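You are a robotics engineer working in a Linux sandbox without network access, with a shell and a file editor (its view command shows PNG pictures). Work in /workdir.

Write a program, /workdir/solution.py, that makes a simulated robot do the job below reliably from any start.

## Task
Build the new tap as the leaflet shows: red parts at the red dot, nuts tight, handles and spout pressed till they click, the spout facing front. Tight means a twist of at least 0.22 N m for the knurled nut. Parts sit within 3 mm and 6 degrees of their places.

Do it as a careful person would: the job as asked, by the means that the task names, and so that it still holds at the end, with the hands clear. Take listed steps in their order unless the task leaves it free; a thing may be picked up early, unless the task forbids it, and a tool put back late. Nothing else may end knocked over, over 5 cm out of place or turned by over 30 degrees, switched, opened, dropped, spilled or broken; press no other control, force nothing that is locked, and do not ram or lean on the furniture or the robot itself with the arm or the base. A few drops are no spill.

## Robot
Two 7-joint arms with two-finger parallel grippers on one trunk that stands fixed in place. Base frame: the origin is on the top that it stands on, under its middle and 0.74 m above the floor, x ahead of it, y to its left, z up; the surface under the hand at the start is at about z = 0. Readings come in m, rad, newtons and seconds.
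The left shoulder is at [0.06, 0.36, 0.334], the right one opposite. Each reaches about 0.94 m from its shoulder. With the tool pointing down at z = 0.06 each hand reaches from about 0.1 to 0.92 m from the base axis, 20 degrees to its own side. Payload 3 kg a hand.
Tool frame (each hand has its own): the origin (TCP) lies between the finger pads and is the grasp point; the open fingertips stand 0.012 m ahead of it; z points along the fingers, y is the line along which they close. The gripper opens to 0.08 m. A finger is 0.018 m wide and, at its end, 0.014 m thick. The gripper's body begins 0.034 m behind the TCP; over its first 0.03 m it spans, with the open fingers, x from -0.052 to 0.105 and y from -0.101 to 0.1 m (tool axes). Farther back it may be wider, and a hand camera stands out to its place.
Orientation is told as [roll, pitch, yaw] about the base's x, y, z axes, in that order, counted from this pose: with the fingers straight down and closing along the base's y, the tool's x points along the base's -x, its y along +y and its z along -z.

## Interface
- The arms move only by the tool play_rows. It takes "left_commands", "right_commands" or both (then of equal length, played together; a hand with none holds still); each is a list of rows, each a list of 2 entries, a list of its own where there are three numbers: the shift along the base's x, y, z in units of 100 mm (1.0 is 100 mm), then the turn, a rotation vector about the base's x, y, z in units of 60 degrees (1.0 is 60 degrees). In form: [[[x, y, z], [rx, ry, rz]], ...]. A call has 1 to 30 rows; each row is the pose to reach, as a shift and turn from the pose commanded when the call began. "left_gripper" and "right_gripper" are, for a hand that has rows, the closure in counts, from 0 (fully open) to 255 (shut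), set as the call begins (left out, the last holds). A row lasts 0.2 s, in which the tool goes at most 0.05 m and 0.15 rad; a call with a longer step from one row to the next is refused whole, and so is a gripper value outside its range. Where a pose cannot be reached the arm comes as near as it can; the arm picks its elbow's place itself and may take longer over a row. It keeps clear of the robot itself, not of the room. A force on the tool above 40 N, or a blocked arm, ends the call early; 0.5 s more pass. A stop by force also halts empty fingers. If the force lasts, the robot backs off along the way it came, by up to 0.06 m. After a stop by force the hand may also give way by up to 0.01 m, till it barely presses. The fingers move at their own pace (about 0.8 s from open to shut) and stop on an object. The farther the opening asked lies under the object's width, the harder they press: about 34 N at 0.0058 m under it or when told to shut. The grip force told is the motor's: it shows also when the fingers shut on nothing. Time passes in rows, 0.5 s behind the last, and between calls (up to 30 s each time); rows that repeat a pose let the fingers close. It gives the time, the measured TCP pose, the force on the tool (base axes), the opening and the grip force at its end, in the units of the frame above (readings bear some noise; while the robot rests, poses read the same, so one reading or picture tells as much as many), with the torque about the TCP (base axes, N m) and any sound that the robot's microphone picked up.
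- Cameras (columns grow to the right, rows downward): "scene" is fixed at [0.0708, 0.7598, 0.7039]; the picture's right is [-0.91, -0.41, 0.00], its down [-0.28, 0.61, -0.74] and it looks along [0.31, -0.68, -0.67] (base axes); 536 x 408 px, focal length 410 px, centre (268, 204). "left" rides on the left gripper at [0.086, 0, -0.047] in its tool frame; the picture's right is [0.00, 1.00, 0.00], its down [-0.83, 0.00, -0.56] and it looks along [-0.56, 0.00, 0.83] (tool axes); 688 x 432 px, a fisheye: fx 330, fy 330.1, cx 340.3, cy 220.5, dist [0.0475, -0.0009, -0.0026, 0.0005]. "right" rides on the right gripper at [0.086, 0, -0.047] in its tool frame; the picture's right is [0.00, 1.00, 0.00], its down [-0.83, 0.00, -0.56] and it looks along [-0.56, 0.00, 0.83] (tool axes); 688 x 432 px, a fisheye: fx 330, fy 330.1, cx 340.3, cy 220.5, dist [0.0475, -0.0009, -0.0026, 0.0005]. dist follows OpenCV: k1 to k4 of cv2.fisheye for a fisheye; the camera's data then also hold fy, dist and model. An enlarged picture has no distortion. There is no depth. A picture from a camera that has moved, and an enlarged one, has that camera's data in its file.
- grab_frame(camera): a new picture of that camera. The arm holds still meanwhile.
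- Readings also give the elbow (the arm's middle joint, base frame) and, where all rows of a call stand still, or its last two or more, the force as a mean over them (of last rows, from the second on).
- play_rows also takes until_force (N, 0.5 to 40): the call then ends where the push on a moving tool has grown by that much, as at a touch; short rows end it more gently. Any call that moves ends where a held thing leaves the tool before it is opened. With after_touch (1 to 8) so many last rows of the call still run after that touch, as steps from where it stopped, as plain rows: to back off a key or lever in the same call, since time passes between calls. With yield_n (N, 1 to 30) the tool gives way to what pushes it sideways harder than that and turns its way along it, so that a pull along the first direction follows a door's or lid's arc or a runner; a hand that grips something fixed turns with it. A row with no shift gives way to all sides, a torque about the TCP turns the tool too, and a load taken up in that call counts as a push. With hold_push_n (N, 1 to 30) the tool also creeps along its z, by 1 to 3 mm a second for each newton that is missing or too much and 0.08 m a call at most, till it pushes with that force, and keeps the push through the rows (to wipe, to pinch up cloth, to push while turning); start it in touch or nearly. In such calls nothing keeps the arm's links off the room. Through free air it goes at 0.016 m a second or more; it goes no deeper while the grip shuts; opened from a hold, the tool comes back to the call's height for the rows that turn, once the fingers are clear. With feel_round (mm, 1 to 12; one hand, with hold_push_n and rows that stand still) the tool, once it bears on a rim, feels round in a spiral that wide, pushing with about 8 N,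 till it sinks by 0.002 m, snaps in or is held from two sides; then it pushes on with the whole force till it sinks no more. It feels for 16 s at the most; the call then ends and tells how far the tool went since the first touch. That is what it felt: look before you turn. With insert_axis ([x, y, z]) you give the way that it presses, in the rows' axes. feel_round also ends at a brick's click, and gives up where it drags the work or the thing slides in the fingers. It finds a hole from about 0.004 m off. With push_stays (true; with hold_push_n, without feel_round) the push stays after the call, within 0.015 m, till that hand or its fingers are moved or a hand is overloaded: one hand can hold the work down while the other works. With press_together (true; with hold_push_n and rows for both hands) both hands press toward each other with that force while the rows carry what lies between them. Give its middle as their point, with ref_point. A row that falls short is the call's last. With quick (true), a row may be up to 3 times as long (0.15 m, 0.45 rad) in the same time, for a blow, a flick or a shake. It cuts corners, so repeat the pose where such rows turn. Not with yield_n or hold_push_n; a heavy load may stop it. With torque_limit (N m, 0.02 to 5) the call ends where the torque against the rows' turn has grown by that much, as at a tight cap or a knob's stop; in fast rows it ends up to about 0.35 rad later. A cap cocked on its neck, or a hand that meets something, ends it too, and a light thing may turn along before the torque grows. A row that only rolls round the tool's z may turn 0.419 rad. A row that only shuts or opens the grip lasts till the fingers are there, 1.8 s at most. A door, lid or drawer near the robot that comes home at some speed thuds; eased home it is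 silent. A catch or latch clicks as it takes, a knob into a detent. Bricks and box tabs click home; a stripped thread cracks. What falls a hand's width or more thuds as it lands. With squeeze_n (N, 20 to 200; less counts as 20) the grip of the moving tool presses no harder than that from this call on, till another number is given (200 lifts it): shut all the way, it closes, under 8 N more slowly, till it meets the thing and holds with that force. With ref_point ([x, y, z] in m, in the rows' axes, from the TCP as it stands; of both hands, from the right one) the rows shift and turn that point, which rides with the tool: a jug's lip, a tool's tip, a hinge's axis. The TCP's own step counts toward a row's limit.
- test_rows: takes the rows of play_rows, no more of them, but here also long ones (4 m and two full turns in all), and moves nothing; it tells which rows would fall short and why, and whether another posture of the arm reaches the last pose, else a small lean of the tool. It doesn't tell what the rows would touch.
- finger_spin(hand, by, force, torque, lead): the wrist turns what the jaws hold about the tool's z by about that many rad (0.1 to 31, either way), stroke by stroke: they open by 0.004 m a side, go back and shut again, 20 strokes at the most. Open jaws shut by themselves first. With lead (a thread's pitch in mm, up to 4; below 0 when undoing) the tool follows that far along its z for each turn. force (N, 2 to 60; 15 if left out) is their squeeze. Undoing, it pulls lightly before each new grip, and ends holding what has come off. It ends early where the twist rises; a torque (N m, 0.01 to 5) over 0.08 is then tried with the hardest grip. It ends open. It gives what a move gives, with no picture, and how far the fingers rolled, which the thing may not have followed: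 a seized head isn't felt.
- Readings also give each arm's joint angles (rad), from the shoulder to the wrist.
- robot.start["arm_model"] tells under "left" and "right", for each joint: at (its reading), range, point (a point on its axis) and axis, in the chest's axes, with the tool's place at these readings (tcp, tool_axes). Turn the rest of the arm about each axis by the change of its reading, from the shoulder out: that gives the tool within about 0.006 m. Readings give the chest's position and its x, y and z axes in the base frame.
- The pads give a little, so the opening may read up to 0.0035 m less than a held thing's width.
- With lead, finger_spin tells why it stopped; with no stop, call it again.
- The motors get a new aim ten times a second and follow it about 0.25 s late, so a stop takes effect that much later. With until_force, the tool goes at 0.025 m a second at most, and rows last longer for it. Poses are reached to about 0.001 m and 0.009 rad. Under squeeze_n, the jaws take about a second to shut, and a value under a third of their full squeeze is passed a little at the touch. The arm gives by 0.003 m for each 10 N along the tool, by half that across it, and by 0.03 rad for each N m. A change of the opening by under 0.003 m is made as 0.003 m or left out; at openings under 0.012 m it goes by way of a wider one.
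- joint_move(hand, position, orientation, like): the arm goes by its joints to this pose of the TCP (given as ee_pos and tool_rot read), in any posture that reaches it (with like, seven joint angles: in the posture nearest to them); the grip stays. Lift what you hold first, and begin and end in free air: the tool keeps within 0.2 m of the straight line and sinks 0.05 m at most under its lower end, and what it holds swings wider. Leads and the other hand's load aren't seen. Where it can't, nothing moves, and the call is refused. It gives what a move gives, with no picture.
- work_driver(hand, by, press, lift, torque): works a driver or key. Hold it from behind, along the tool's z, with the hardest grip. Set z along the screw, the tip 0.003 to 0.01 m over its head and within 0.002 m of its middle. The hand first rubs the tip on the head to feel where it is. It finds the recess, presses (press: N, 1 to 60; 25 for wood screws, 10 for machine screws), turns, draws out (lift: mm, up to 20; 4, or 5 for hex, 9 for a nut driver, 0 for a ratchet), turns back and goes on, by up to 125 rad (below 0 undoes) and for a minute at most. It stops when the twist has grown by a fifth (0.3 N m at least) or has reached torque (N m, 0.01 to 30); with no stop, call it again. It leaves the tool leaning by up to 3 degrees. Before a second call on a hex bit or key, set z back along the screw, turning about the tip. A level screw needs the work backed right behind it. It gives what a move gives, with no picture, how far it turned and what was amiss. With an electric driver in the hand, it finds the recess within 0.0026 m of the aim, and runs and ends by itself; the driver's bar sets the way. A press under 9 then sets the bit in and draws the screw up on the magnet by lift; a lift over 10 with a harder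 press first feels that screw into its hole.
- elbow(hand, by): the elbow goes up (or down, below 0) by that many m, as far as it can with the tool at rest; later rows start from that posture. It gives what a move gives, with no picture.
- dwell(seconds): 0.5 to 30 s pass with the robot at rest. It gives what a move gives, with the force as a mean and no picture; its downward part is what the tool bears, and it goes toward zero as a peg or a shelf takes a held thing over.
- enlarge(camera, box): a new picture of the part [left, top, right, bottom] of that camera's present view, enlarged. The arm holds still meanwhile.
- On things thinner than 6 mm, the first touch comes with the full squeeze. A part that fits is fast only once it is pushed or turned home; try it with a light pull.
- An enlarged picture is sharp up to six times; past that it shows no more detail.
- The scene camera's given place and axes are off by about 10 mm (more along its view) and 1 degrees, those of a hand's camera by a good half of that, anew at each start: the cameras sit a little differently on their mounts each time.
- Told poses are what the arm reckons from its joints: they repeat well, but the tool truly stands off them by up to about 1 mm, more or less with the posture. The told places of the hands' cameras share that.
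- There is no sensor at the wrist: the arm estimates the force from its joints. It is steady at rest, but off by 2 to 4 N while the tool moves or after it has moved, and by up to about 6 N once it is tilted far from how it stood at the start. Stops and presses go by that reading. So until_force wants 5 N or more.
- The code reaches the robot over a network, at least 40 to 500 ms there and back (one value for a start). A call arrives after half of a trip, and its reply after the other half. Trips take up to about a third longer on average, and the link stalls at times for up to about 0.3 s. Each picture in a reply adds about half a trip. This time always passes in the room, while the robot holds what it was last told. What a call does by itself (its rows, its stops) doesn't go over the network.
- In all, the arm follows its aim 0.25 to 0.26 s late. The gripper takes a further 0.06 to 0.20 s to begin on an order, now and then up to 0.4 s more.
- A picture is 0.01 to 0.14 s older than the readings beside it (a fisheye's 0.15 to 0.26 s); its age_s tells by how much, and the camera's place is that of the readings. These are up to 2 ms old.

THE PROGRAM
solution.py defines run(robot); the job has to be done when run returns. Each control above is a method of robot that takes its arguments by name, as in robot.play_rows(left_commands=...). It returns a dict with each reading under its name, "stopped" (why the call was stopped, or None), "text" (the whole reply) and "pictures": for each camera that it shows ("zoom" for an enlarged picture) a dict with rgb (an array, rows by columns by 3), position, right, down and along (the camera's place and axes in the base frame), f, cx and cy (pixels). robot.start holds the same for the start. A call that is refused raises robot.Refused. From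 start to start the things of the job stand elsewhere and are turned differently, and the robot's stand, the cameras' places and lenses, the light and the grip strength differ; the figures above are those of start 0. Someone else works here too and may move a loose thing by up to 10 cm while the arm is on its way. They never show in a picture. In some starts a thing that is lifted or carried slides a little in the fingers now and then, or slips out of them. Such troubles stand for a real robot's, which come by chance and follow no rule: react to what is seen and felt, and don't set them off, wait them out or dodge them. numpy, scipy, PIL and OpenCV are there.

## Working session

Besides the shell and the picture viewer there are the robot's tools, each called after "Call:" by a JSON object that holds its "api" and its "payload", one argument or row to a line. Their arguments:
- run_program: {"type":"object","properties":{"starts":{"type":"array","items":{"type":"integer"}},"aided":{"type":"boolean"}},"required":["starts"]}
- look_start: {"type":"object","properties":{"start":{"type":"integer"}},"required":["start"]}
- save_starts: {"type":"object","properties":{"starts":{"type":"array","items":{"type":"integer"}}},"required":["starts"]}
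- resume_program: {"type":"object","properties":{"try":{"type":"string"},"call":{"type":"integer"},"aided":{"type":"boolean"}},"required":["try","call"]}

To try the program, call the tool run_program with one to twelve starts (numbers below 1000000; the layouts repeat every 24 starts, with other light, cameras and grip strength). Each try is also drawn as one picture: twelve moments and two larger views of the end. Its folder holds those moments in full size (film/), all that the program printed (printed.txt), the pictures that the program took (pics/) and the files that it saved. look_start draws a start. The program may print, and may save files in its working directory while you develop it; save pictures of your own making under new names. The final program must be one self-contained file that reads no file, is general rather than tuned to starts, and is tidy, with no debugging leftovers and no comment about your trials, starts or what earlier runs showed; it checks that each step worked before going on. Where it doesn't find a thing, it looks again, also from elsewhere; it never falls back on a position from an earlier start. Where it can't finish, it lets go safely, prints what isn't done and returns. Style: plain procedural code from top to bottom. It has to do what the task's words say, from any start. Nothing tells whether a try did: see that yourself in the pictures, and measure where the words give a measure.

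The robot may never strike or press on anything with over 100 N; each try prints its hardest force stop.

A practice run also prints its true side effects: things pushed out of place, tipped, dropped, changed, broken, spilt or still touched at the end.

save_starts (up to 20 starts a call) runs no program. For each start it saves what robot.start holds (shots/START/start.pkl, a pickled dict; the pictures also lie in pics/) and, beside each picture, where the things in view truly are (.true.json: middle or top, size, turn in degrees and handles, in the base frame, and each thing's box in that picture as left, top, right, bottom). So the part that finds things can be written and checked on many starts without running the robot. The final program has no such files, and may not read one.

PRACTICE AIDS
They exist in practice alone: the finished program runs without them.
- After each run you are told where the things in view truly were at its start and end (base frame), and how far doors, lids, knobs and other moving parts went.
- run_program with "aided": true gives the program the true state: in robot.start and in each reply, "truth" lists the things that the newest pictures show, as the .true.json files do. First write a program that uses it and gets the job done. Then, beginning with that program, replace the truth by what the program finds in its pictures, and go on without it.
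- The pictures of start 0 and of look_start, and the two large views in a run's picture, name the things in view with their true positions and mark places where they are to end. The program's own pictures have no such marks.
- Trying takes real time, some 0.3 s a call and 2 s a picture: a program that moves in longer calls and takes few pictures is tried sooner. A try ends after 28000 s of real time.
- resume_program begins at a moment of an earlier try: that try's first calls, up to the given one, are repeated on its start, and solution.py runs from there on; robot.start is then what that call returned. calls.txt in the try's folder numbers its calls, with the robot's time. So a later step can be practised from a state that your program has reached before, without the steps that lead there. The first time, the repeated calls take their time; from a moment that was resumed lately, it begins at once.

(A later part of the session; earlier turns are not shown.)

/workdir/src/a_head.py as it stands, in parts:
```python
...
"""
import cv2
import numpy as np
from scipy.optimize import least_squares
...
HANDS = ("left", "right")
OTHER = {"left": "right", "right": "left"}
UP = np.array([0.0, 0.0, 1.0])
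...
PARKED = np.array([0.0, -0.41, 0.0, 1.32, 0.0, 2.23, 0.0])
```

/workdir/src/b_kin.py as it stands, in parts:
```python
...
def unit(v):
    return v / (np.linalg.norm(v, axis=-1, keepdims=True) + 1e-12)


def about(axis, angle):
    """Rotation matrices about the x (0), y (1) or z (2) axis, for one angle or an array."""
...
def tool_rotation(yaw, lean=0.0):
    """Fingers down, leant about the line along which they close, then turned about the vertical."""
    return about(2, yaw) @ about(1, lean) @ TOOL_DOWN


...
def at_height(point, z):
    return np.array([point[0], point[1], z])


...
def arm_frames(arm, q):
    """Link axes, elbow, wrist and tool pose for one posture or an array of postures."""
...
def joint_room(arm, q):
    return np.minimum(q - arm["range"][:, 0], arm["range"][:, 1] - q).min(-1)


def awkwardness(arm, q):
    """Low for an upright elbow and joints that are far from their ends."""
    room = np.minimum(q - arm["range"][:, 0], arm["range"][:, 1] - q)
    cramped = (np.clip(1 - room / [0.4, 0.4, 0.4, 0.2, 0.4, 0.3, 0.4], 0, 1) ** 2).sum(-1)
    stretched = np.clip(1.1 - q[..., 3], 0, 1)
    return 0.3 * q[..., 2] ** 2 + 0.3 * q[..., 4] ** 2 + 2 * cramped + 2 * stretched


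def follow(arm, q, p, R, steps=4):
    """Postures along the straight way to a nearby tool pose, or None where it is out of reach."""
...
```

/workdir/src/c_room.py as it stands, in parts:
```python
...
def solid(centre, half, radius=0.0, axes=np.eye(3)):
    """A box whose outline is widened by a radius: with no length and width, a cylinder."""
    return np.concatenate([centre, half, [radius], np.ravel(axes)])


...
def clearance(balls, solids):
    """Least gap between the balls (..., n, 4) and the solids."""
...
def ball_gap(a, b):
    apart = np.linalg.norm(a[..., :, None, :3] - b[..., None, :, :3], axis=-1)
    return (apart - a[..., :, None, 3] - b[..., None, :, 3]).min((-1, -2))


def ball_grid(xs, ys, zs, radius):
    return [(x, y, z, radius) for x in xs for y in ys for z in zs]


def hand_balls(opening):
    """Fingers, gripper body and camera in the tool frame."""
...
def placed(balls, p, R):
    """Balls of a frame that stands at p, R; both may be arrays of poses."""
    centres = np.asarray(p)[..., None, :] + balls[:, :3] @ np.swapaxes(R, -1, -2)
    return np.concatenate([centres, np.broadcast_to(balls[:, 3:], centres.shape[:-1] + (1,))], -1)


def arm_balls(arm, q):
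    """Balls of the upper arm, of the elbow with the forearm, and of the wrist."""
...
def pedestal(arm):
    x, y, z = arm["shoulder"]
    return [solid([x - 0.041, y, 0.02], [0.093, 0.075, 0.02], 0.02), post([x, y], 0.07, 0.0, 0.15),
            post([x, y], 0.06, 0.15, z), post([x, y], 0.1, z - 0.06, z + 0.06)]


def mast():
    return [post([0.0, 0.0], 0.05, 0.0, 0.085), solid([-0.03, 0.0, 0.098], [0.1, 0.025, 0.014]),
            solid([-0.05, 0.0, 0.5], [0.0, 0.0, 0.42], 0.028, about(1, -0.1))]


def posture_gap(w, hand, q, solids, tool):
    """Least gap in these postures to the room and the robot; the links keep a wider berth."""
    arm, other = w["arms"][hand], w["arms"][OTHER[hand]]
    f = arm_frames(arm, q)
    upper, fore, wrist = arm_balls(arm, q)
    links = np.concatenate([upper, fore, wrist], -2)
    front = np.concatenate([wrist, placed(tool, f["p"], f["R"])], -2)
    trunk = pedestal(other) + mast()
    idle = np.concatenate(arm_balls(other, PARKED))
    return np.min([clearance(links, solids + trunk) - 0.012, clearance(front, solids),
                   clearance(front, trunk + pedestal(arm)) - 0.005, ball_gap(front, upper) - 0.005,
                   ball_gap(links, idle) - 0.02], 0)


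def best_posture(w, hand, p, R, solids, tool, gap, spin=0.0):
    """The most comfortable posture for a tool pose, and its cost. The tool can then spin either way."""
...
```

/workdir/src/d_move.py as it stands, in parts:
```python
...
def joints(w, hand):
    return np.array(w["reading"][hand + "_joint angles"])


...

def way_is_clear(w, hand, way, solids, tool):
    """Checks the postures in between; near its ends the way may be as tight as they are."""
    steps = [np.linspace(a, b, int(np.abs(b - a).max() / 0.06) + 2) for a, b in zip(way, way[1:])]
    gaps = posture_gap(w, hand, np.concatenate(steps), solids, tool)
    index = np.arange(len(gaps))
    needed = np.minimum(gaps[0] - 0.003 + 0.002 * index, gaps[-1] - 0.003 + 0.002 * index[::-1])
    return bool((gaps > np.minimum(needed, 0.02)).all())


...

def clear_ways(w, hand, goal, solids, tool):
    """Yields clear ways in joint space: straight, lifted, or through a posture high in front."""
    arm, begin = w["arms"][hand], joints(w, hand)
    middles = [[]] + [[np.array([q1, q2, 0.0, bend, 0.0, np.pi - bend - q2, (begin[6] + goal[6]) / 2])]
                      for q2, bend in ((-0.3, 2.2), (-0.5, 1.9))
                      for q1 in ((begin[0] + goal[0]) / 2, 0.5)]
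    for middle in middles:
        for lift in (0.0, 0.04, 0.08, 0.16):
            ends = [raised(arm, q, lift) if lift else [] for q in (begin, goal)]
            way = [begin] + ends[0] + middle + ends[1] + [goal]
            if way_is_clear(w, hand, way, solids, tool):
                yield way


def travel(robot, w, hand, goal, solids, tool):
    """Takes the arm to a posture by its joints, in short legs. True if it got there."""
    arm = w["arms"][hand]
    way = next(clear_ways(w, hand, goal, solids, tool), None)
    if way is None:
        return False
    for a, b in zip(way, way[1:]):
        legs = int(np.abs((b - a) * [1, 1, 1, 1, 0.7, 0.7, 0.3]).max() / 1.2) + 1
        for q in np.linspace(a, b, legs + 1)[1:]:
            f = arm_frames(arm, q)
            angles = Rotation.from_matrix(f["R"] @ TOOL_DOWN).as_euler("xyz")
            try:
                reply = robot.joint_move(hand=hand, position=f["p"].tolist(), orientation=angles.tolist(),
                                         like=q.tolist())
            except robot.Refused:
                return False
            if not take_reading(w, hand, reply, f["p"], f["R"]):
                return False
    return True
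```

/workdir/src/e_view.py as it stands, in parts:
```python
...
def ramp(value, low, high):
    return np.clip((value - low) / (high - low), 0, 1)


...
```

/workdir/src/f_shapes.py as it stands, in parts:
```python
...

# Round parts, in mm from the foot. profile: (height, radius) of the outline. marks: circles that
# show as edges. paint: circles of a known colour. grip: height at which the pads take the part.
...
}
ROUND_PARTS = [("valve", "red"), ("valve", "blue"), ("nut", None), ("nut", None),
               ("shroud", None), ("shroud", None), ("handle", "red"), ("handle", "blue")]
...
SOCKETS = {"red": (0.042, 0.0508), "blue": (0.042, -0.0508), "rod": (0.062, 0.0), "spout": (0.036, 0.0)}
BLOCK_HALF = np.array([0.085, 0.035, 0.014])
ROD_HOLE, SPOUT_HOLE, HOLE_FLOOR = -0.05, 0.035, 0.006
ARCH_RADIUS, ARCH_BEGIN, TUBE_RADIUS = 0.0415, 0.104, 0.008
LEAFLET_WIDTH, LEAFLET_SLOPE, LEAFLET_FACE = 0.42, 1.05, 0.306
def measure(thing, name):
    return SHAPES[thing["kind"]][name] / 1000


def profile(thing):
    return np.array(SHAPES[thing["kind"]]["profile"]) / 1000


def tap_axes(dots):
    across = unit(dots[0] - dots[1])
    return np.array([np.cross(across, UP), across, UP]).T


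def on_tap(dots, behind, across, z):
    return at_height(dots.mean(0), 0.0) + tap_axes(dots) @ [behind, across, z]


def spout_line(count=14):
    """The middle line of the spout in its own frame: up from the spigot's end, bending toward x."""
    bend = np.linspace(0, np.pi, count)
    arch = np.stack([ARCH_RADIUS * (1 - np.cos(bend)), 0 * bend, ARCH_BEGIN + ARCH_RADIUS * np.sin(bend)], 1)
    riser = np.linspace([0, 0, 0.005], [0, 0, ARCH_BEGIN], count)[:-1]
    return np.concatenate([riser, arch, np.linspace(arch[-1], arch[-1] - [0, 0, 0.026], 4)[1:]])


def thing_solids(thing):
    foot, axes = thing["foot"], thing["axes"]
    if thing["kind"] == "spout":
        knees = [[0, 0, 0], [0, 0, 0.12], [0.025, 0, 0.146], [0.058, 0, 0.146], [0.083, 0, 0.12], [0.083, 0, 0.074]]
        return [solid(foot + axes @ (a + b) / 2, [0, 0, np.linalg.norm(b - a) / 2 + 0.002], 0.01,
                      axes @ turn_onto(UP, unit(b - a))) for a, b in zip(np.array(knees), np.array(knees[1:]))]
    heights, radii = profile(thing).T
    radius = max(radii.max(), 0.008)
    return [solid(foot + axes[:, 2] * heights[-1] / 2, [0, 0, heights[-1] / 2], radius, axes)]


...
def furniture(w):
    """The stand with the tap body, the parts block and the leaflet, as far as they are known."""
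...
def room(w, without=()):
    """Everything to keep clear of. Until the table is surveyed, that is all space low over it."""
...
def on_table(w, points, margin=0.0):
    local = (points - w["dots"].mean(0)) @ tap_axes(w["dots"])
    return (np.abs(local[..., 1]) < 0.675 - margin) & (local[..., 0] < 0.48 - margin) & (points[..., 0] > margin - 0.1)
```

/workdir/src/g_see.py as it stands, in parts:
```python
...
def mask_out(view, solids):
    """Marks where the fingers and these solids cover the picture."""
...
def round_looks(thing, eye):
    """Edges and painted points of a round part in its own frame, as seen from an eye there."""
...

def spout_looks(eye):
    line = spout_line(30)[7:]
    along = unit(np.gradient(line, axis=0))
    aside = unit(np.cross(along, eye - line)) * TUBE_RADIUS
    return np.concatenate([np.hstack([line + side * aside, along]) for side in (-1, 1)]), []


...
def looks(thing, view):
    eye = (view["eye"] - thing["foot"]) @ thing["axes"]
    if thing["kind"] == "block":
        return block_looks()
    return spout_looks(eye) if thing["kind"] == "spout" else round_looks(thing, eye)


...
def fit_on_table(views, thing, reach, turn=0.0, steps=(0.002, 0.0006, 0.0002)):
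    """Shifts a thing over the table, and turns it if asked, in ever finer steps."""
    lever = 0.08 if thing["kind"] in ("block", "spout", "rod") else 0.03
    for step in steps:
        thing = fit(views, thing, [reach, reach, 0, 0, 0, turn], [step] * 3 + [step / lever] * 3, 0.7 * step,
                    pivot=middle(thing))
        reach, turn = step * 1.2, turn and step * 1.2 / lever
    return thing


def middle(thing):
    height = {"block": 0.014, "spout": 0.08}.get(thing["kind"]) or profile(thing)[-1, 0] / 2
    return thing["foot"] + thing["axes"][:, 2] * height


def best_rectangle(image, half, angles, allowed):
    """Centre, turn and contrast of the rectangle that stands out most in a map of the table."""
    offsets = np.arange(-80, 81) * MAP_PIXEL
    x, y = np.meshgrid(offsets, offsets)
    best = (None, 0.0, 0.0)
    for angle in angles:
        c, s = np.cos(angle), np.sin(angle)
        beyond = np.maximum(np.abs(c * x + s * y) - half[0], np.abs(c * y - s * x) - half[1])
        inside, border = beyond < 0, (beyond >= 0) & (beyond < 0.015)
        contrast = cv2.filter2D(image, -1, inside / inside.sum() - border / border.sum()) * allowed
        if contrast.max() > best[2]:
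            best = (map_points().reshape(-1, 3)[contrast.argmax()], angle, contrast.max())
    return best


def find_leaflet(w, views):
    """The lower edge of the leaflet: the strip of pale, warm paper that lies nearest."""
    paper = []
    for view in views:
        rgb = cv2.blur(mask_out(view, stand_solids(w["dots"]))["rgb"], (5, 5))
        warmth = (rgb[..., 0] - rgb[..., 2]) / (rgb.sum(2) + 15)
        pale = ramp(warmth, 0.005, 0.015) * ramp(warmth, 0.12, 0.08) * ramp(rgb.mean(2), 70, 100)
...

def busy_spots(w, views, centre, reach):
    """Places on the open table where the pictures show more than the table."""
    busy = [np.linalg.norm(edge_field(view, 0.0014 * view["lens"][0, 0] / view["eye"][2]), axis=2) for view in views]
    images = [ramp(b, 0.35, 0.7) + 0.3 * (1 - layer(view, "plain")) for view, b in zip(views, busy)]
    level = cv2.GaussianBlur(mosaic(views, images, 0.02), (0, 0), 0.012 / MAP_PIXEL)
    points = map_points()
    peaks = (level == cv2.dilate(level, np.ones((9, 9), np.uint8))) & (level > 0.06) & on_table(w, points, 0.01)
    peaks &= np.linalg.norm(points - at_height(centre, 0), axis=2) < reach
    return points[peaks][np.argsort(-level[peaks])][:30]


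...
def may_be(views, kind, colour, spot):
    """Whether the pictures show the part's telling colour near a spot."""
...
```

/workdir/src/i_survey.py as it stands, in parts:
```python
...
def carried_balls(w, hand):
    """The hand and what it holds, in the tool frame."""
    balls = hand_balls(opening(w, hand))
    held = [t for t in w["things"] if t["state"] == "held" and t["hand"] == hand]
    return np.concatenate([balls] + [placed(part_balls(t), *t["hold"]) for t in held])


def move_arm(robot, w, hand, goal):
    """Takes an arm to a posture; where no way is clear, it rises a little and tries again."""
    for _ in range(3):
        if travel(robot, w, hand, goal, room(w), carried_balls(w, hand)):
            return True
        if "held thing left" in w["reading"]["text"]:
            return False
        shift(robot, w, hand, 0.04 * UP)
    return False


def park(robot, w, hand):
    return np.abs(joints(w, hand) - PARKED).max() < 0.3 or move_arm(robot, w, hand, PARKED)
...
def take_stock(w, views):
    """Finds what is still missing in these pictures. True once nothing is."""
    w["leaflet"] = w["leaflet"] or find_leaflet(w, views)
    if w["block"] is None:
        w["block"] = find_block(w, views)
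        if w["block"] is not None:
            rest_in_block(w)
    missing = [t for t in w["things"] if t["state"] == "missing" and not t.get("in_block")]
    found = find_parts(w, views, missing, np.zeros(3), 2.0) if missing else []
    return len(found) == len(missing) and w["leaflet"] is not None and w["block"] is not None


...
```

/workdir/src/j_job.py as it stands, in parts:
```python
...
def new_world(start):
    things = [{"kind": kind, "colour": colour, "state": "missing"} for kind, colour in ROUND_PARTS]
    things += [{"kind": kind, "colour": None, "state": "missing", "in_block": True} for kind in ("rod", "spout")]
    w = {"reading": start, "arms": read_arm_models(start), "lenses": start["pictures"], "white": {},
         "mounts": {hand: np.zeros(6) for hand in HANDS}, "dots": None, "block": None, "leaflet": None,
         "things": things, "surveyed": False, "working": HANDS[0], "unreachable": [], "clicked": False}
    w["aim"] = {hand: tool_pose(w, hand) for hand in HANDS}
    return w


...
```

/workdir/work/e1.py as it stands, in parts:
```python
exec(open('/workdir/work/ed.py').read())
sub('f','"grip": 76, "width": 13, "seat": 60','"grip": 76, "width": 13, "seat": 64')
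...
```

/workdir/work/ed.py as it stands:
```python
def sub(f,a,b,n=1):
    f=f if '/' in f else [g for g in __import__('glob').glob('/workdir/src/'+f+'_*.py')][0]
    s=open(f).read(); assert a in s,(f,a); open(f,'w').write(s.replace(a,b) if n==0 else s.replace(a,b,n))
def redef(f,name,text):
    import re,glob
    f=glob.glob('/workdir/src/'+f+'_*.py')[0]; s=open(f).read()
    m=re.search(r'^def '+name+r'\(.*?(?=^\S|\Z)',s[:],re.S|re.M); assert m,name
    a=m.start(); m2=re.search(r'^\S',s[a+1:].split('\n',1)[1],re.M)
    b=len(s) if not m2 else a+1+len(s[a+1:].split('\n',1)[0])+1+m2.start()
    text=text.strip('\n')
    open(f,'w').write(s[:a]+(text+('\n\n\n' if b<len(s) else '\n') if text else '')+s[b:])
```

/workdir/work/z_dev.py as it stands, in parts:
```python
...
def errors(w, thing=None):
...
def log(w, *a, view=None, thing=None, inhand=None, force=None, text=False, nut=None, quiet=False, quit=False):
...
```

View /workdir/work/o.png

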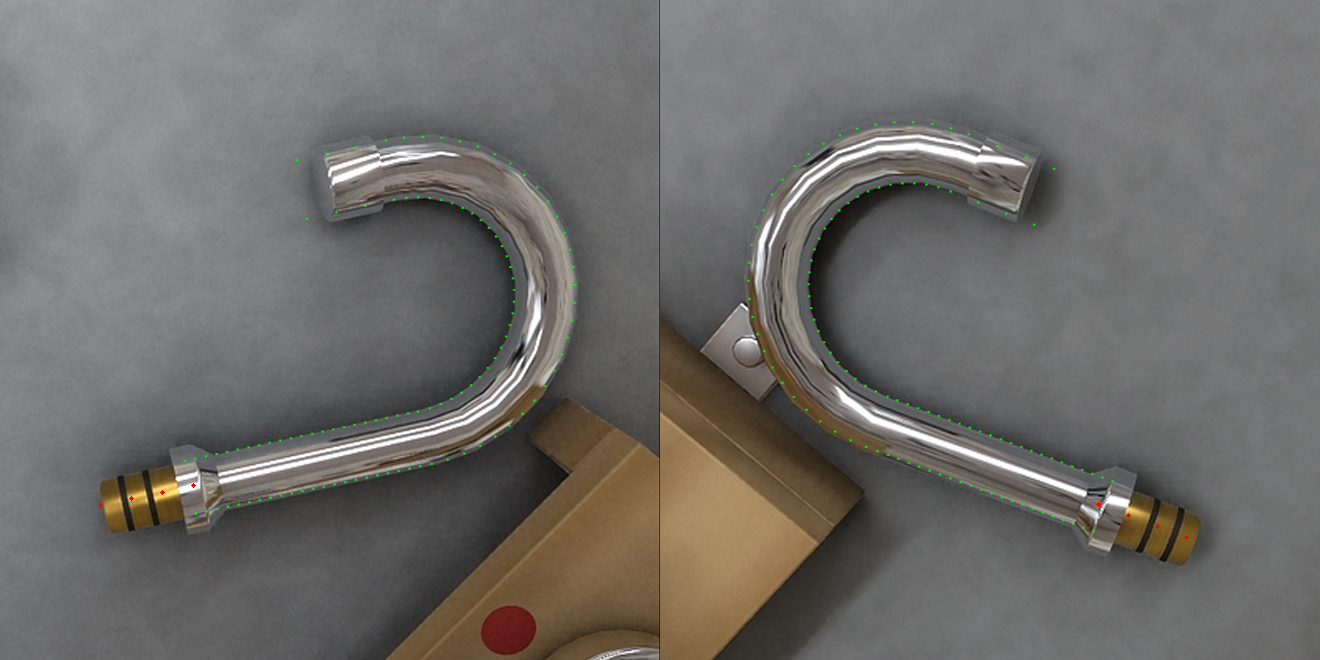

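```bash
cd /workdir && cp -r src work/src_v1 && cat > work/e2.py <<'EOF'
exec(open('/workdir/work/ed.py').read())
import re
sub('a','import cv2\n','import heapq\n\nimport cv2\n')
# ---- clearance
redef('c','posture_gap','''
def posture_gap(w, hand, q, solids, tool):
    """Least gap in these postures to the room, and to the robot less the berth that it keeps."""
    arm, other = w["arms"][hand], w["arms"][OTHER[hand]]
    f = arm_frames(arm, q)
    upper, fore, wrist = arm_balls(arm, q)
    links = np.concatenate([upper, fore, wrist], -2)
    front = np.concatenate([wrist, placed(tool, f["p"], f["R"])], -2)
    idle = np.concatenate(arm_balls(other, PARKED))
    return np.min([clearance(links, solids + pedestal(other) + mast()) - 0.012, clearance(front, solids),
                   clearance(front, pedestal(other) + pedestal(arm)[:3]) - 0.031,
                   clearance(front, pedestal(arm)[3:] + mast()) - 0.012,
                   ball_gap(front, upper) - 0.005, ball_gap(links, idle) - 0.02], 0)
''')
# ---- ways
redef('d','way_is_clear','')
redef('d','raised','')
redef('d','clear_ways','''
def waypoints(w, hand, ends):
    """Postures to pass through: above and round both ends, high in front, and others at random."""
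    arm, points = w["arms"][hand], []
    for q in ends:
        f = arm_frames(arm, q)
        ways = [follow(arm, q, f["p"] + lift * UP, f["R"]) for lift in (0.04, 0.08, 0.16)]
        points += [way[-1] for way in ways if way is not None] + list(q + w["dice"].normal(0, 0.25, (12, 7)))
    for q1, roll in zip((*ends[:, 0], ends[:, 0].mean(), 0.5), (*ends[:, 6], *[ends[:, 6].mean()] * 2)):
        points += [[q1, q2, 0.0, bend, 0.0, np.pi - bend - q2, roll] for q2, bend in ((-0.3, 2.2), (-0.5, 1.9), (0.0, 1.9))]
    points = np.concatenate([points, ends.mean(0) + w["dice"].normal(0, 0.5, (25, 7))])
    return points[joint_room(arm, points) > 0.05]


def find_way(w, hand, goal, solids, tool, berth):
    """The shortest clear way in joint space through the waypoints, or None."""
    ends = np.array([joints(w, hand), goal])
    end_gaps = posture_gap(w, hand, ends, solids, tool)

    def roomy(q):
        near_end = (end_gaps - 0.003 + 0.015 * np.abs(q[:, None] - ends).max(2)).min(1)
        return posture_gap(w, hand, q, solids, tool) > np.minimum(near_end, berth)

    points = waypoints(w, hand, ends)
    points = np.concatenate([ends, points[roomy(points)]])
    apart = np.linalg.norm(points[:, None] - points, axis=2)
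    queue, ways = [(0.0, 0.0, 0, 0)], {}
    while queue and 1 not in ways:
        _, length, i, before = heapq.heappop(queue)
        if i not in ways and roomy(np.linspace(points[before], points[i], int(apart[before, i] / 0.07) + 2)).all():
            ways[i] = ways.get(before, []) + [points[i]]
            for j, further in enumerate(length + apart[i] + 0.1):
                heapq.heappush(queue, (further + 2 * apart[j, 1], further, j, i))
    return ways.get(1)
''')
sub('d','def travel(robot, w, hand, goal, solids, tool):\n    """Takes the arm to a posture by its joints, in short legs. True if it got there."""','def travel(robot, w, hand, way):\n    """Takes the arm along a way by its joints, in short legs. True if it got to its end."""')
sub('d','''    way = next(clear_ways(w, hand, goal, solids, tool), None)
    if way is None:
        return False
''','')
sub('d','''            except robot.Refused:
''','''            except robot.Refused as refusal:
                log(w, "REFUSED", hand, np.round(joints(w, hand), 2), np.round(q, 2), refusal)
''')
redef('i','move_arm','''
def move_arm(robot, w, hand, goal):
    """Takes an arm to a posture, by another way if the first one fails. True if it got there."""
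    for berth in (0.015, 0.03, 0.01, 0.02):
        way = find_way(w, hand, goal, room(w), carried_balls(w, hand), berth)
        log(w, "NOWAY", hand, np.round(joints(w, hand), 2), np.round(goal, 2), quiet=bool(way))
        if way and travel(robot, w, hand, way):
            return True
        if "held thing left" in w["reading"]["text"] and any(t["state"] == "held" for t in w["things"]):
            break
    return False
''')
sub('j','"clicked": False}','"clicked": False,\n         "refuted": [], "dice": np.random.default_rng(0)}')
# ---- shapes
s=open('/workdir/src/f_shapes.py').read()
a,b=s.index('# Round parts, in mm'),s.index('ROUND_PARTS =')
s=s[:a]+'''# Parts, in mm from the foot; of the spout, its riser. profile: (height, radius) of the outline.
# marks: circles that show as edges. paint: circles of a known colour. rests: tilts, in degrees, at
# which it can rest on the table. grips, waist: heights at which the pads take it when it stands
# upright, and otherwise. seat: height of its foot on the tap. entry: height it has to pass over.
SHAPES = {
    "valve": {"profile": [(0, 8.8), (21, 8.8), (21, 12.5), (24, 12.5), (24, 6.5), (34, 6.5), (34, 7),
                          (41.5, 7), (41.5, 4), (60, 4)],
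              "marks": [(6, 8.8), (34, 7), (41.5, 4)],
              "paint": [(3, 8.8, "own"), (37, 7, "own"), (41.5, 5.7, "own"), (11, 8.8, "brass"),
                        (24, 10, "brass"), (29, 6.5, "brass"), (52, 4, "brass")],
              "rests": [0, 79, 101], "grips": [39], "waist": 39, "width": 13.5, "seat": 64, "entry": 86},
    "nut": {"profile": [(0, 18), (14, 18), (15, 17)],
            "marks": [(15, 7.7), (0, 13.5)],
            "paint": [(15, 10, "brass"), (15, 15, "brass"), (7, 18, "brass"), (0, 16, "brass")],
            "rests": [0, 90, 180], "grips": [16, 21], "waist": 7.5, "width": 35, "seat": 82.5, "entry": 124},
    "shroud": {"profile": [(0, 23.4), (2, 23.4), (31, 21.2), (35, 19), (36, 17)],
               "marks": [(36, 7.8), (0, 21.5)],
               "paint": [(36, 11, "plain"), (36, 15, "plain")],
               "rests": [0, 90, 180], "grips": [30], "waist": 20, "width": 43.7, "seat": 64, "entry": 124},
    "handle": {"profile": [(0, 19.5), (23, 21.5), (26.3, 19.5), (30.2, 16), (30.2, 9), (31, 9)],
               "marks": [(31, 9)],
               "paint": [(30.2, 13, "own"), (28, 18, "own"), (17, 21, "own"), (31, 4, "plain")],
               "rests": [0, 90, 180], "grips": [22], "waist": 17, "width": 42, "seat": 109, "entry": 124},
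    "rod": {"profile": [(0, 2), (64.5, 2), (64.5, 7), (77.5, 7), (80, 4.5)],
            "marks": [], "paint": [],
            "rests": [86], "grips": [74], "waist": 72, "width": 13, "seat": 64, "entry": 88},
    "spout": {"profile": [(0, 8.8), (22, 8.8), (22, 14), (28, 14), (34, 9), (104, 9)],
              "marks": [(7.5, 8.8), (15, 8.8)], "paint": [(3, 8.8, "brass"), (11, 8.8, "brass"), (19, 8.8, "brass")],
              "rests": [91.5], "grips": [123], "waist": 98, "width": 17.7, "seat": 66, "entry": 88},
}
'''+s[b:]
s=s.replace('0.0415, 0.104, 0.008','0.0415, 0.104, 0.0085').replace('np.linspace(arch[-1], arch[-1] - [0, 0, 0.026], 4)','np.linspace(arch[-1], arch[-1] - [0, 0, 0.015], 4)')
s=s.replace('[0.083, 0, 0.074]','[0.083, 0, 0.085]')
s=s.replace('''def tap_axes(''','''def middle(thing):
    if thing["kind"] == "spout":
        return thing["foot"] + thing["axes"] @ [0.04, 0, 0.08]
    height = BLOCK_HALF[2] if thing["kind"] == "block" else profile(thing)[-1, 0] / 2
    return thing["foot"] + thing["axes"][:, 2] * height


def sole(thing):
    """Height of a part's lowest point."""
    heights, radii = profile(thing).T
    return thing["foot"][2] + (heights * thing["axes"][2, 2] - radii * np.hypot(*thing["axes"][:2, 2])).min()


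def is_lying(thing):
    return abs(thing["axes"][2, 2]) < 0.7


def resting(thing, spot, tilt, headings):
    """The part at a tilt with its middle over a spot and its sole on it, turned every way given."""
    rolls = (np.pi / 2, -np.pi / 2) if thing["kind"] == "spout" else (0.0,)
    poses = [dict(thing, foot=np.zeros(3), axes=about(2, heading) @ about(1, tilt) @ about(2, roll))
             for heading in headings for roll in rolls]
    return [dict(pose, foot=spot - at_height(middle(pose), sole(pose))) for pose in poses]


def tap_axes(''')
s=s.replace('''    radius = max(radii.max(), 0.008)
    return [solid(foot + axes[:, 2] * heights[-1] / 2, [0, 0, heights[-1] / 2], radius, axes)]''','''    pieces = [(0.0415, radii.max()), (heights[-1], radii[-1])] if thing["kind"] == "valve" else [(heights[-1], radii.max())]
    return [solid(foot + axes[:, 2] * top / 2, [0, 0, top / 2], radius, axes) for top, radius in pieces]''')
open('/workdir/src/f_shapes.py','w').write(s)
# ---- seeing
redef('g','middle','')
redef('g','spout_looks','''
def spout_looks(thing, eye):
    """The tube's outline; of a lying spout also the spigot and the collar."""
    line = spout_line(30)[29 if is_lying(thing) else 8:]
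    along = unit(np.gradient(line, axis=0))
    aside = unit(np.cross(along, eye - line)) * TUBE_RADIUS
    edges, paint = round_looks(thing, eye) if is_lying(thing) else (np.zeros((0, 6)), [])
    edges = edges[edges[:, 2] < ARCH_BEGIN][::2]
    return np.concatenate([edges] + [np.hstack([line + side * aside, along]) for side in (-1, 1)]), paint
''')
sub('g','return spout_looks(eye) if thing["kind"] == "spout" else round_looks(thing, eye)','return (spout_looks if thing["kind"] == "spout" else round_looks)(thing, eye)')
sub('g','lever = 0.08 if thing["kind"] in ("block", "spout", "rod") else 0.03','lever = {"block": 0.08, "spout": 0.07, "rod": 0.04}.get(thing["kind"], 0.025)')
sub('g','''def best_rectangle(''','''def fit_at_rest(views, thing, spot, reach, tilts):
    """The part in the likeliest of its rest poses within reach of a spot."""
    step, guesses = 0.006 if thing["kind"] == "spout" else 0.003, []
    for tilt in np.radians(tilts):
        if abs(np.sin(tilt)) < 0.5:
            guesses.append(fit_on_table(views, resting(thing, spot, tilt, [0.0])[0], reach, steps=(0.002, 0.0007)))
        else:
            rough = [fit_on_table(views, pose, reach, 0.2, (step,)) for pose in resting(thing, spot, tilt, np.arange(14) * np.pi / 7)]
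            guesses += [fit_on_table(views, pose, step, 0.12, (0.0015, 0.0007))
                        for pose in sorted(rough, key=lambda pose: -pose["score"])[:4]]
    return max(guesses, key=lambda guess: guess["score"])


def best_rectangle(''')
redef('g','find_parts','''
def find_parts(w, views, wanted):
    """Puts each wanted part at its likeliest place; at first they all stand upright."""
    known = [t for t in w["things"] if t["state"] in ("loose", "fitted")]
    solids = furniture(w) + mast() + [s for hand in HANDS for s in pedestal(w["arms"][hand])]
    solids += [s for t in known for s in thing_solids(t)]
    for view in views:
        mask_out(view, solids)
    guesses = []
    for spot in busy_spots(w, views):
        for kind, colour in {(t["kind"], t["colour"]) for t in wanted}:
            if may_be(views, kind, colour, spot):
                guesses.append(fit_at_rest(views, {"kind": kind, "colour": colour}, spot,
                                           {"rod": 0.036, "spout": 0.06}.get(kind, 0.022),
                                           SHAPES[kind]["rests"] if w["surveyed"] else [0]))
    for guess in sorted(guesses, key=lambda g: -g["score"] + 0.05 * (g["kind"] == "shroud")):
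        thing = next((t for t in wanted if (t["kind"], t["colour"]) == (guess["kind"], guess["colour"])
                      and t["state"] == "missing"), None)
        least = 0.12 + 0.08 * (guess["kind"] == "shroud") + 0.08 * is_lying(guess)
        refuted = any(kind == guess["kind"] and np.linalg.norm(middle(guess) - place) < 0.015 for kind, place in w["refuted"])
        log(w, "guess", guess["kind"], round(guess["score"], 2), errors(w, guess), quiet=not w["surveyed"] or guess["score"] < 0.12)
        if thing and guess["score"] > least and not refuted and clearance(np.append(middle(guess), 0)[None], solids) > 0.002:
            thing.update(guess, state="loose", tumbled=w["surveyed"])
            solids += thing_solids(thing)
''')
sub('g','def busy_spots(w, views, centre, reach):','def busy_spots(w, views):')
sub('g','''    peaks &= np.linalg.norm(points - at_height(centre, 0), axis=2) < reach
''','')
sub('i','''    found = find_parts(w, views, missing, np.zeros(3), 2.0) if missing else []
    return len(found) == len(missing) and w["leaflet"] is not None and w["block"] is not None''','''    if missing:
        find_parts(w, views, missing)
    return w["leaflet"] is not None and all(t["state"] != "missing" for t in w["things"])''')
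EOF
python3 work/e2.py && cat > src/h_plan.py <<'EOF'


# ---------------------------------------------------------------------------------------------
# Planning: which hand takes a part, how, and where it can put it
# ---------------------------------------------------------------------------------------------

YAWS = np.arange(24) * np.pi / 12
LEANS = (0.0, 0.2, -0.2, 0.4, -0.4, -0.53, 0.6, 0.8, 0.93, 1.05)
HOVER = 0.075
STROKE = 0.85


def lean_cost(R):
    lean = np.arccos(np.clip(-R[..., 2, 2], -1, 1))
    return lean + lean ** 2


def plan_descent(w, hand, poses, solids, tool, rise, spin=0.0):
    """Of these (p, R, cost), the tool pose best reached straight down from `rise` above it."""
    places, turns, costs = (np.array(column) for column in zip(*poses))
    balls = np.stack([placed(tool, places + share * rise * UP, turns) for share in (0, 0.3, 0.6)])
    gaps = clearance(balls, solids[1:]).min(0)
    usable = (gaps > 0.0005) & (clearance(balls[0], solids[:1]) > 0.002)
    for failed_hand, p, R in w["failed"]:
        alike = (np.linalg.norm(places - p, axis=1) < 0.015) & (np.abs(turns - R).max((1, 2)) < 0.3)
        costs = costs + 3 * alike * (failed_hand == hand)
    costs = costs + lean_cost(turns) + 3 * ramp(gaps, np.clip(gaps.max(), 0.005, 0.016), 0.0) ** 2
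    best = None
    for i in sorted(np.flatnonzero(usable), key=lambda i: costs[i]):
        if best and costs[i] >= best["cost"] - 0.1:
            break
        q, cost = best_posture(w, hand, places[i], turns[i], solids, tool, 0.0, spin)
        if q is None or (best and costs[i] + cost >= best["cost"]):
            continue
        way = follow(w["arms"][hand], q, places[i] + rise * UP, turns[i])
        if way is not None and posture_gap(w, hand, way, solids, tool).min() > 0:
            cost += costs[i] + 0.5 * awkwardness(w["arms"][hand], way[-1])
            if not best or cost < best["cost"]:
                best = {"hand": hand, "p": places[i], "R": turns[i], "hover": way[-1], "rise": rise, "cost": cost}
    return best


def grasp_choices(thing):
    """Lists of tool poses (p, R, cost) that take a part; those of one list hold it alike."""
    foot, axes = thing["foot"], thing["axes"]
    if axes[2, 2] > 0.7:
        offset = 0.004 if thing["kind"] == "spout" else 0.0
        points = [foot + axes @ [offset, 0, grip / 1000] for grip in SHAPES[thing["kind"]]["grips"]]
    else:
        waist = foot + axes[:, 2] * measure(thing, "waist")
        points = [at_height(waist, max(waist[2], sole(thing) + 0.0175))]
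    if is_lying(thing):
        heading = np.arctan2(axes[1, 2], axes[0, 2])
        return [[(points[0], tool_rotation(heading + turn, lean), 0.0)] for lean in LEANS for turn in (0, np.pi)]
    if thing["kind"] == "spout":
        heading = np.arctan2(axes[1, 0], axes[0, 0])
        return [[(points[0], tool_rotation(heading + turn, lean), cost)]
                for turn, cost in ((0, 0.0), (np.pi, 2.0)) for lean in LEANS[:5]]
    return [[(p, tool_rotation(yaw, lean), 0.5 * rank) for yaw in YAWS] for lean in LEANS for rank, p in enumerate(points)]


def plan_grasp(w, hand, thing, poses):
    solids = room(w, [] if thing["kind"] == "spout" else [thing])
    return plan_descent(w, hand, poses, solids, hand_balls(measure(thing, "width") + 0.016), HOVER)


def hold_of(thing, p, R):
    """Foot and axes of a part in the tool frame, once the pads have centred and squared it."""
    foot, axes = R.T @ (thing["foot"] - p), R.T @ thing["axes"]
    if thing["kind"] != "spout":
        axes = about(1, np.arctan2(axes[0, 2], axes[2, 2]))
    return foot * [1, 0, 1], axes


def tool_for(hold, foot, axes):
    R = axes @ hold[1].T
    return foot - R @ hold[0], R


def seat_of(w, kind, socket):
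    """Foot and axes of a part in a socket of the tap or in the block; a spout's x axis is its front."""
    if socket == "block":
        hole = SPOUT_HOLE if kind == "spout" else ROD_HOLE
        return w["block"]["foot"] + w["block"]["axes"] @ [hole, 0, HOLE_FLOOR], w["block"]["axes"]
    return on_tap(w["dots"], *SOCKETS[socket], SHAPES[kind]["seat"] / 1000), tap_axes(w["dots"]) @ about(2, np.pi)


def plan_fitting(w, hand, thing, hold, socket):
    foot, axes = seat_of(w, thing["kind"], socket)
    turns = [0.0] if thing["kind"] == "spout" else YAWS
    poses = [tool_for(hold, foot, about(2, turn) @ axes) + (0.0,) for turn in turns]
    rise = 0.095 if thing["kind"] in ("rod", "spout") else measure(thing, "entry") + 0.02 - foot[2]
    return plan_descent(w, hand, poses, room(w, [thing]), hand_balls(measure(thing, "width") + 0.01), rise)


def plan_direct(w, thing, socket):
    """The best grasp by a hand that can go on to fit the part."""
    best = None
    for poses in grasp_choices(thing):
        _, R, least = poses[0]
        least += lean_cost(R) + lean_cost(thing["axes"].T @ R) + 0.1
        for hand in HANDS:
            grasp = (not best or least < best["cost"]) and least < 7 and plan_grasp(w, hand, thing, poses)
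            fitting = grasp and plan_fitting(w, hand, thing, hold_of(thing, grasp["p"], grasp["R"]), socket)
            if fitting:
                grasp["cost"] += fitting["cost"] + 0.4 * (hand != w["working"])
                if not best or grasp["cost"] < best["cost"]:
                    best = grasp
    return best


def free_spots(w, thing):
    """Roomy places on the table in front of the robot, the roomiest first."""
    spots = np.array(ball_grid(np.arange(0.16, 0.5, 0.03), np.arange(-0.54, 0.55, 0.03), [0.02], 0.0))
    solids = room(w, [thing])[1:] + mast() + [s for hand in HANDS for s in pedestal(w["arms"][hand])]
    gaps = clearance(spots[:, None], solids) * on_table(w, spots[:, :3], 0.12)
    near_base = np.min([np.hypot(*(spots[:, :2] - w["arms"][hand]["shoulder"][:2]).T) for hand in HANDS], 0)
    worth = np.minimum(gaps, 0.09) - 0.3 * ramp(near_base, 0.33, 0.1) - 0.04 * np.abs(spots[:, 1])
    chosen = []
    for spot in spots[np.argsort(-worth)][:, :3]:
        if len(chosen) < 6 and all(np.linalg.norm(spot - other) > 0.08 for other in chosen):
            chosen.append(spot)
    return [at_height(spot, 0.0) for spot in chosen]


def plan_setting_down(w, hand, thing, hold, socket=None):
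    """Where to put a held part down, upright if it can be; with a socket, so that it can be fitted next."""
    solids, tool = room(w, [thing]), hand_balls(measure(thing, "width") + 0.01)
    for tilt in np.radians(SHAPES[thing["kind"]]["rests"][:2]):
        for spot in free_spots(w, thing):
            poses = [tool_for(hold, pose["foot"], pose["axes"]) + (6 * abs(slack),)
                     for slack in (0.0, 0.15, -0.15) for side in ((1, -1) if tilt else (1,))
                     for pose in resting(thing, spot, side * tilt + slack, YAWS[::2])]
            poses = [pose for pose in poses if pose[1][2, 2] < -0.2]
            plan = poses and plan_descent(w, hand, poses, solids, tool, HOVER)
            if plan:
                axes = plan["R"] @ hold[1]
                rests = resting(thing, spot, tilt, [np.arctan2(axes[1, 2], axes[0, 2])])
                before, rest = dict(thing), min(rests, key=lambda pose: np.abs(pose["axes"] - axes).sum())
                thing.update(foot=rest["foot"], axes=rest["axes"])
                onward = socket is None or plan_direct(w, thing, socket)
                thing.update(before)
                if onward:
                    return dict(plan, foot=rest["foot"], axes=rest["axes"])
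    return None


def plan_pick(w, thing, socket):
    """A direct grasp if there is a good one, else a grasp that brings the part to a better spot."""
    direct = plan_direct(w, thing, socket)
    if (direct and direct["cost"] < 3.5 + 4 * is_lying(thing)) or thing.get("in_block"):
        return direct
    grasps = [plan_grasp(w, hand, thing, poses) for hand in HANDS for poses in grasp_choices(thing)]
    for grasp in sorted(filter(None, grasps), key=lambda g: g["cost"]):
        if direct and grasp["cost"] + 2 > direct["cost"]:
            break
        if plan_setting_down(w, grasp["hand"], thing, hold_of(thing, grasp["p"], grasp["R"]), socket):
            return dict(grasp, move_first=True)
    return direct


def plan_tightening(w, socket):
    """A hand and posture that can turn a nut to and fro with the fingers clear of the hub."""
    foot, axes = seat_of(w, "nut", socket)
    front = np.arctan2(axes[1, 0], axes[0, 0])
    poses = [(foot + 0.0195 * UP, tool_rotation(front + side * np.pi / 2), 0.0) for side in (1, -1)]
    there = [t for t in w["things"] if t["state"] == "fitted" and t["socket"] == socket]
    plans = [plan_descent(w, hand, poses, room(w, there), hand_balls(0.043), 0.05, STROKE + 0.1) for hand in HANDS]
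    return min(filter(None, plans), key=lambda plan: plan["cost"] + 0.7 * (plan["hand"] != w["working"]), default=None)
EOF
cat work/t_plan.py | head -60
```

```text
exec(open('/workdir/work/dev.py').read())
D={int(k):np.array(v) for k,v in json.load(open('work/dots.json')).items()}
for s,v in {17:[274.3,-177.7,279.6,-279.1],2:[235.7,46.6,227.5,-54.6],6:[240.8,-136.6,242.3,-238.8],10:[237.5,-16.6,249,-118.1],16:[272.8,104.9,273,2.6],20:[233.7,34.7,234.6,-67.4],1:[279.7,-82.8,287.3,-184.7],19:[235,156.8,235.2,54.6],3:[245.3,35.1,249.9,-66.6],8:[280,60,280,-41.6]}.items():
    D[s]=np.array([[v[0],v[1],50],[v[2],v[3],50]])/1000
def world(s):
    T=LAY[s]; w={'arms':A,'dots':D[s],'surveyed':True,'unreachable':[],'working':'left','things':[],'block':None,'reading':{h+'_joint angles':PARKED for h in HANDS}}
    for t in T:
        if t['name'] in NM: w['things'].append(dict(kind=NM[t['name']][0],colour=NM[t['name']][1],foot=at_height(t['centre'],0),axes=np.eye(3),state='loose'))
        if t['name']=='leaflet': a=about(2,np.radians(t['yaw']+90)); w['leaflet']={'foot':at_height(t['centre'],0)-0.0965*a[:,0],'axes':a}
        if t['name']=='lift rod': a=about(2,np.radians(t['yaw'])); w['block']={'foot':at_height(t['centre'],0)+0.0485*a[:,0],'axes':a}
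    b=w['block']
    w['things']+=[dict(spout_in(b),state='loose'),dict(kind='rod',colour=None,foot=b['foot']+b['axes']@[ROD_HOLE,0,HOLE_FLOOR],axes=b['axes']@about(1,0.04),state='loose')]
    return w
if __name__=='__main__':
  for s in map(int,sys.argv[1:]):
    w=world(s); out=[]; t0=time.time()
    for kind,sock in [(k,c) for k in('valve','nut','shroud','handle') for c in('red','blue')]+[('rod','rod'),('spout','spout')]:
        c=[t for t in w['things'] if t['kind']==kind and t['state']=='loose' and t['colour'] in(None,sock)]
        if not c: continue
        t=c[0]; p=plan_pick(w,t,sock)
        out.append(kind[:2]+(':NONE' if p is None else ':%s%.1f%s'%(p['hand'][0],p['cost'],'*%.1f'%np.arccos(-p['R'][2,2]) if p.get('move_first') else '')))
        if p: w['working']=p['hand']
        f,a=seat_of(w,kind,sock); t.update(foot=f,axes=a,state='fitted',socket=sock)
        if kind=='nut':
            p=plan_tightening(w,sock); out.append('t:NONE' if p is None else 't%s%.1f'%(p['hand'][0],p['cost']))
    print(s,' '.join(out),round(time.time()-t0,1),flush=True)
```

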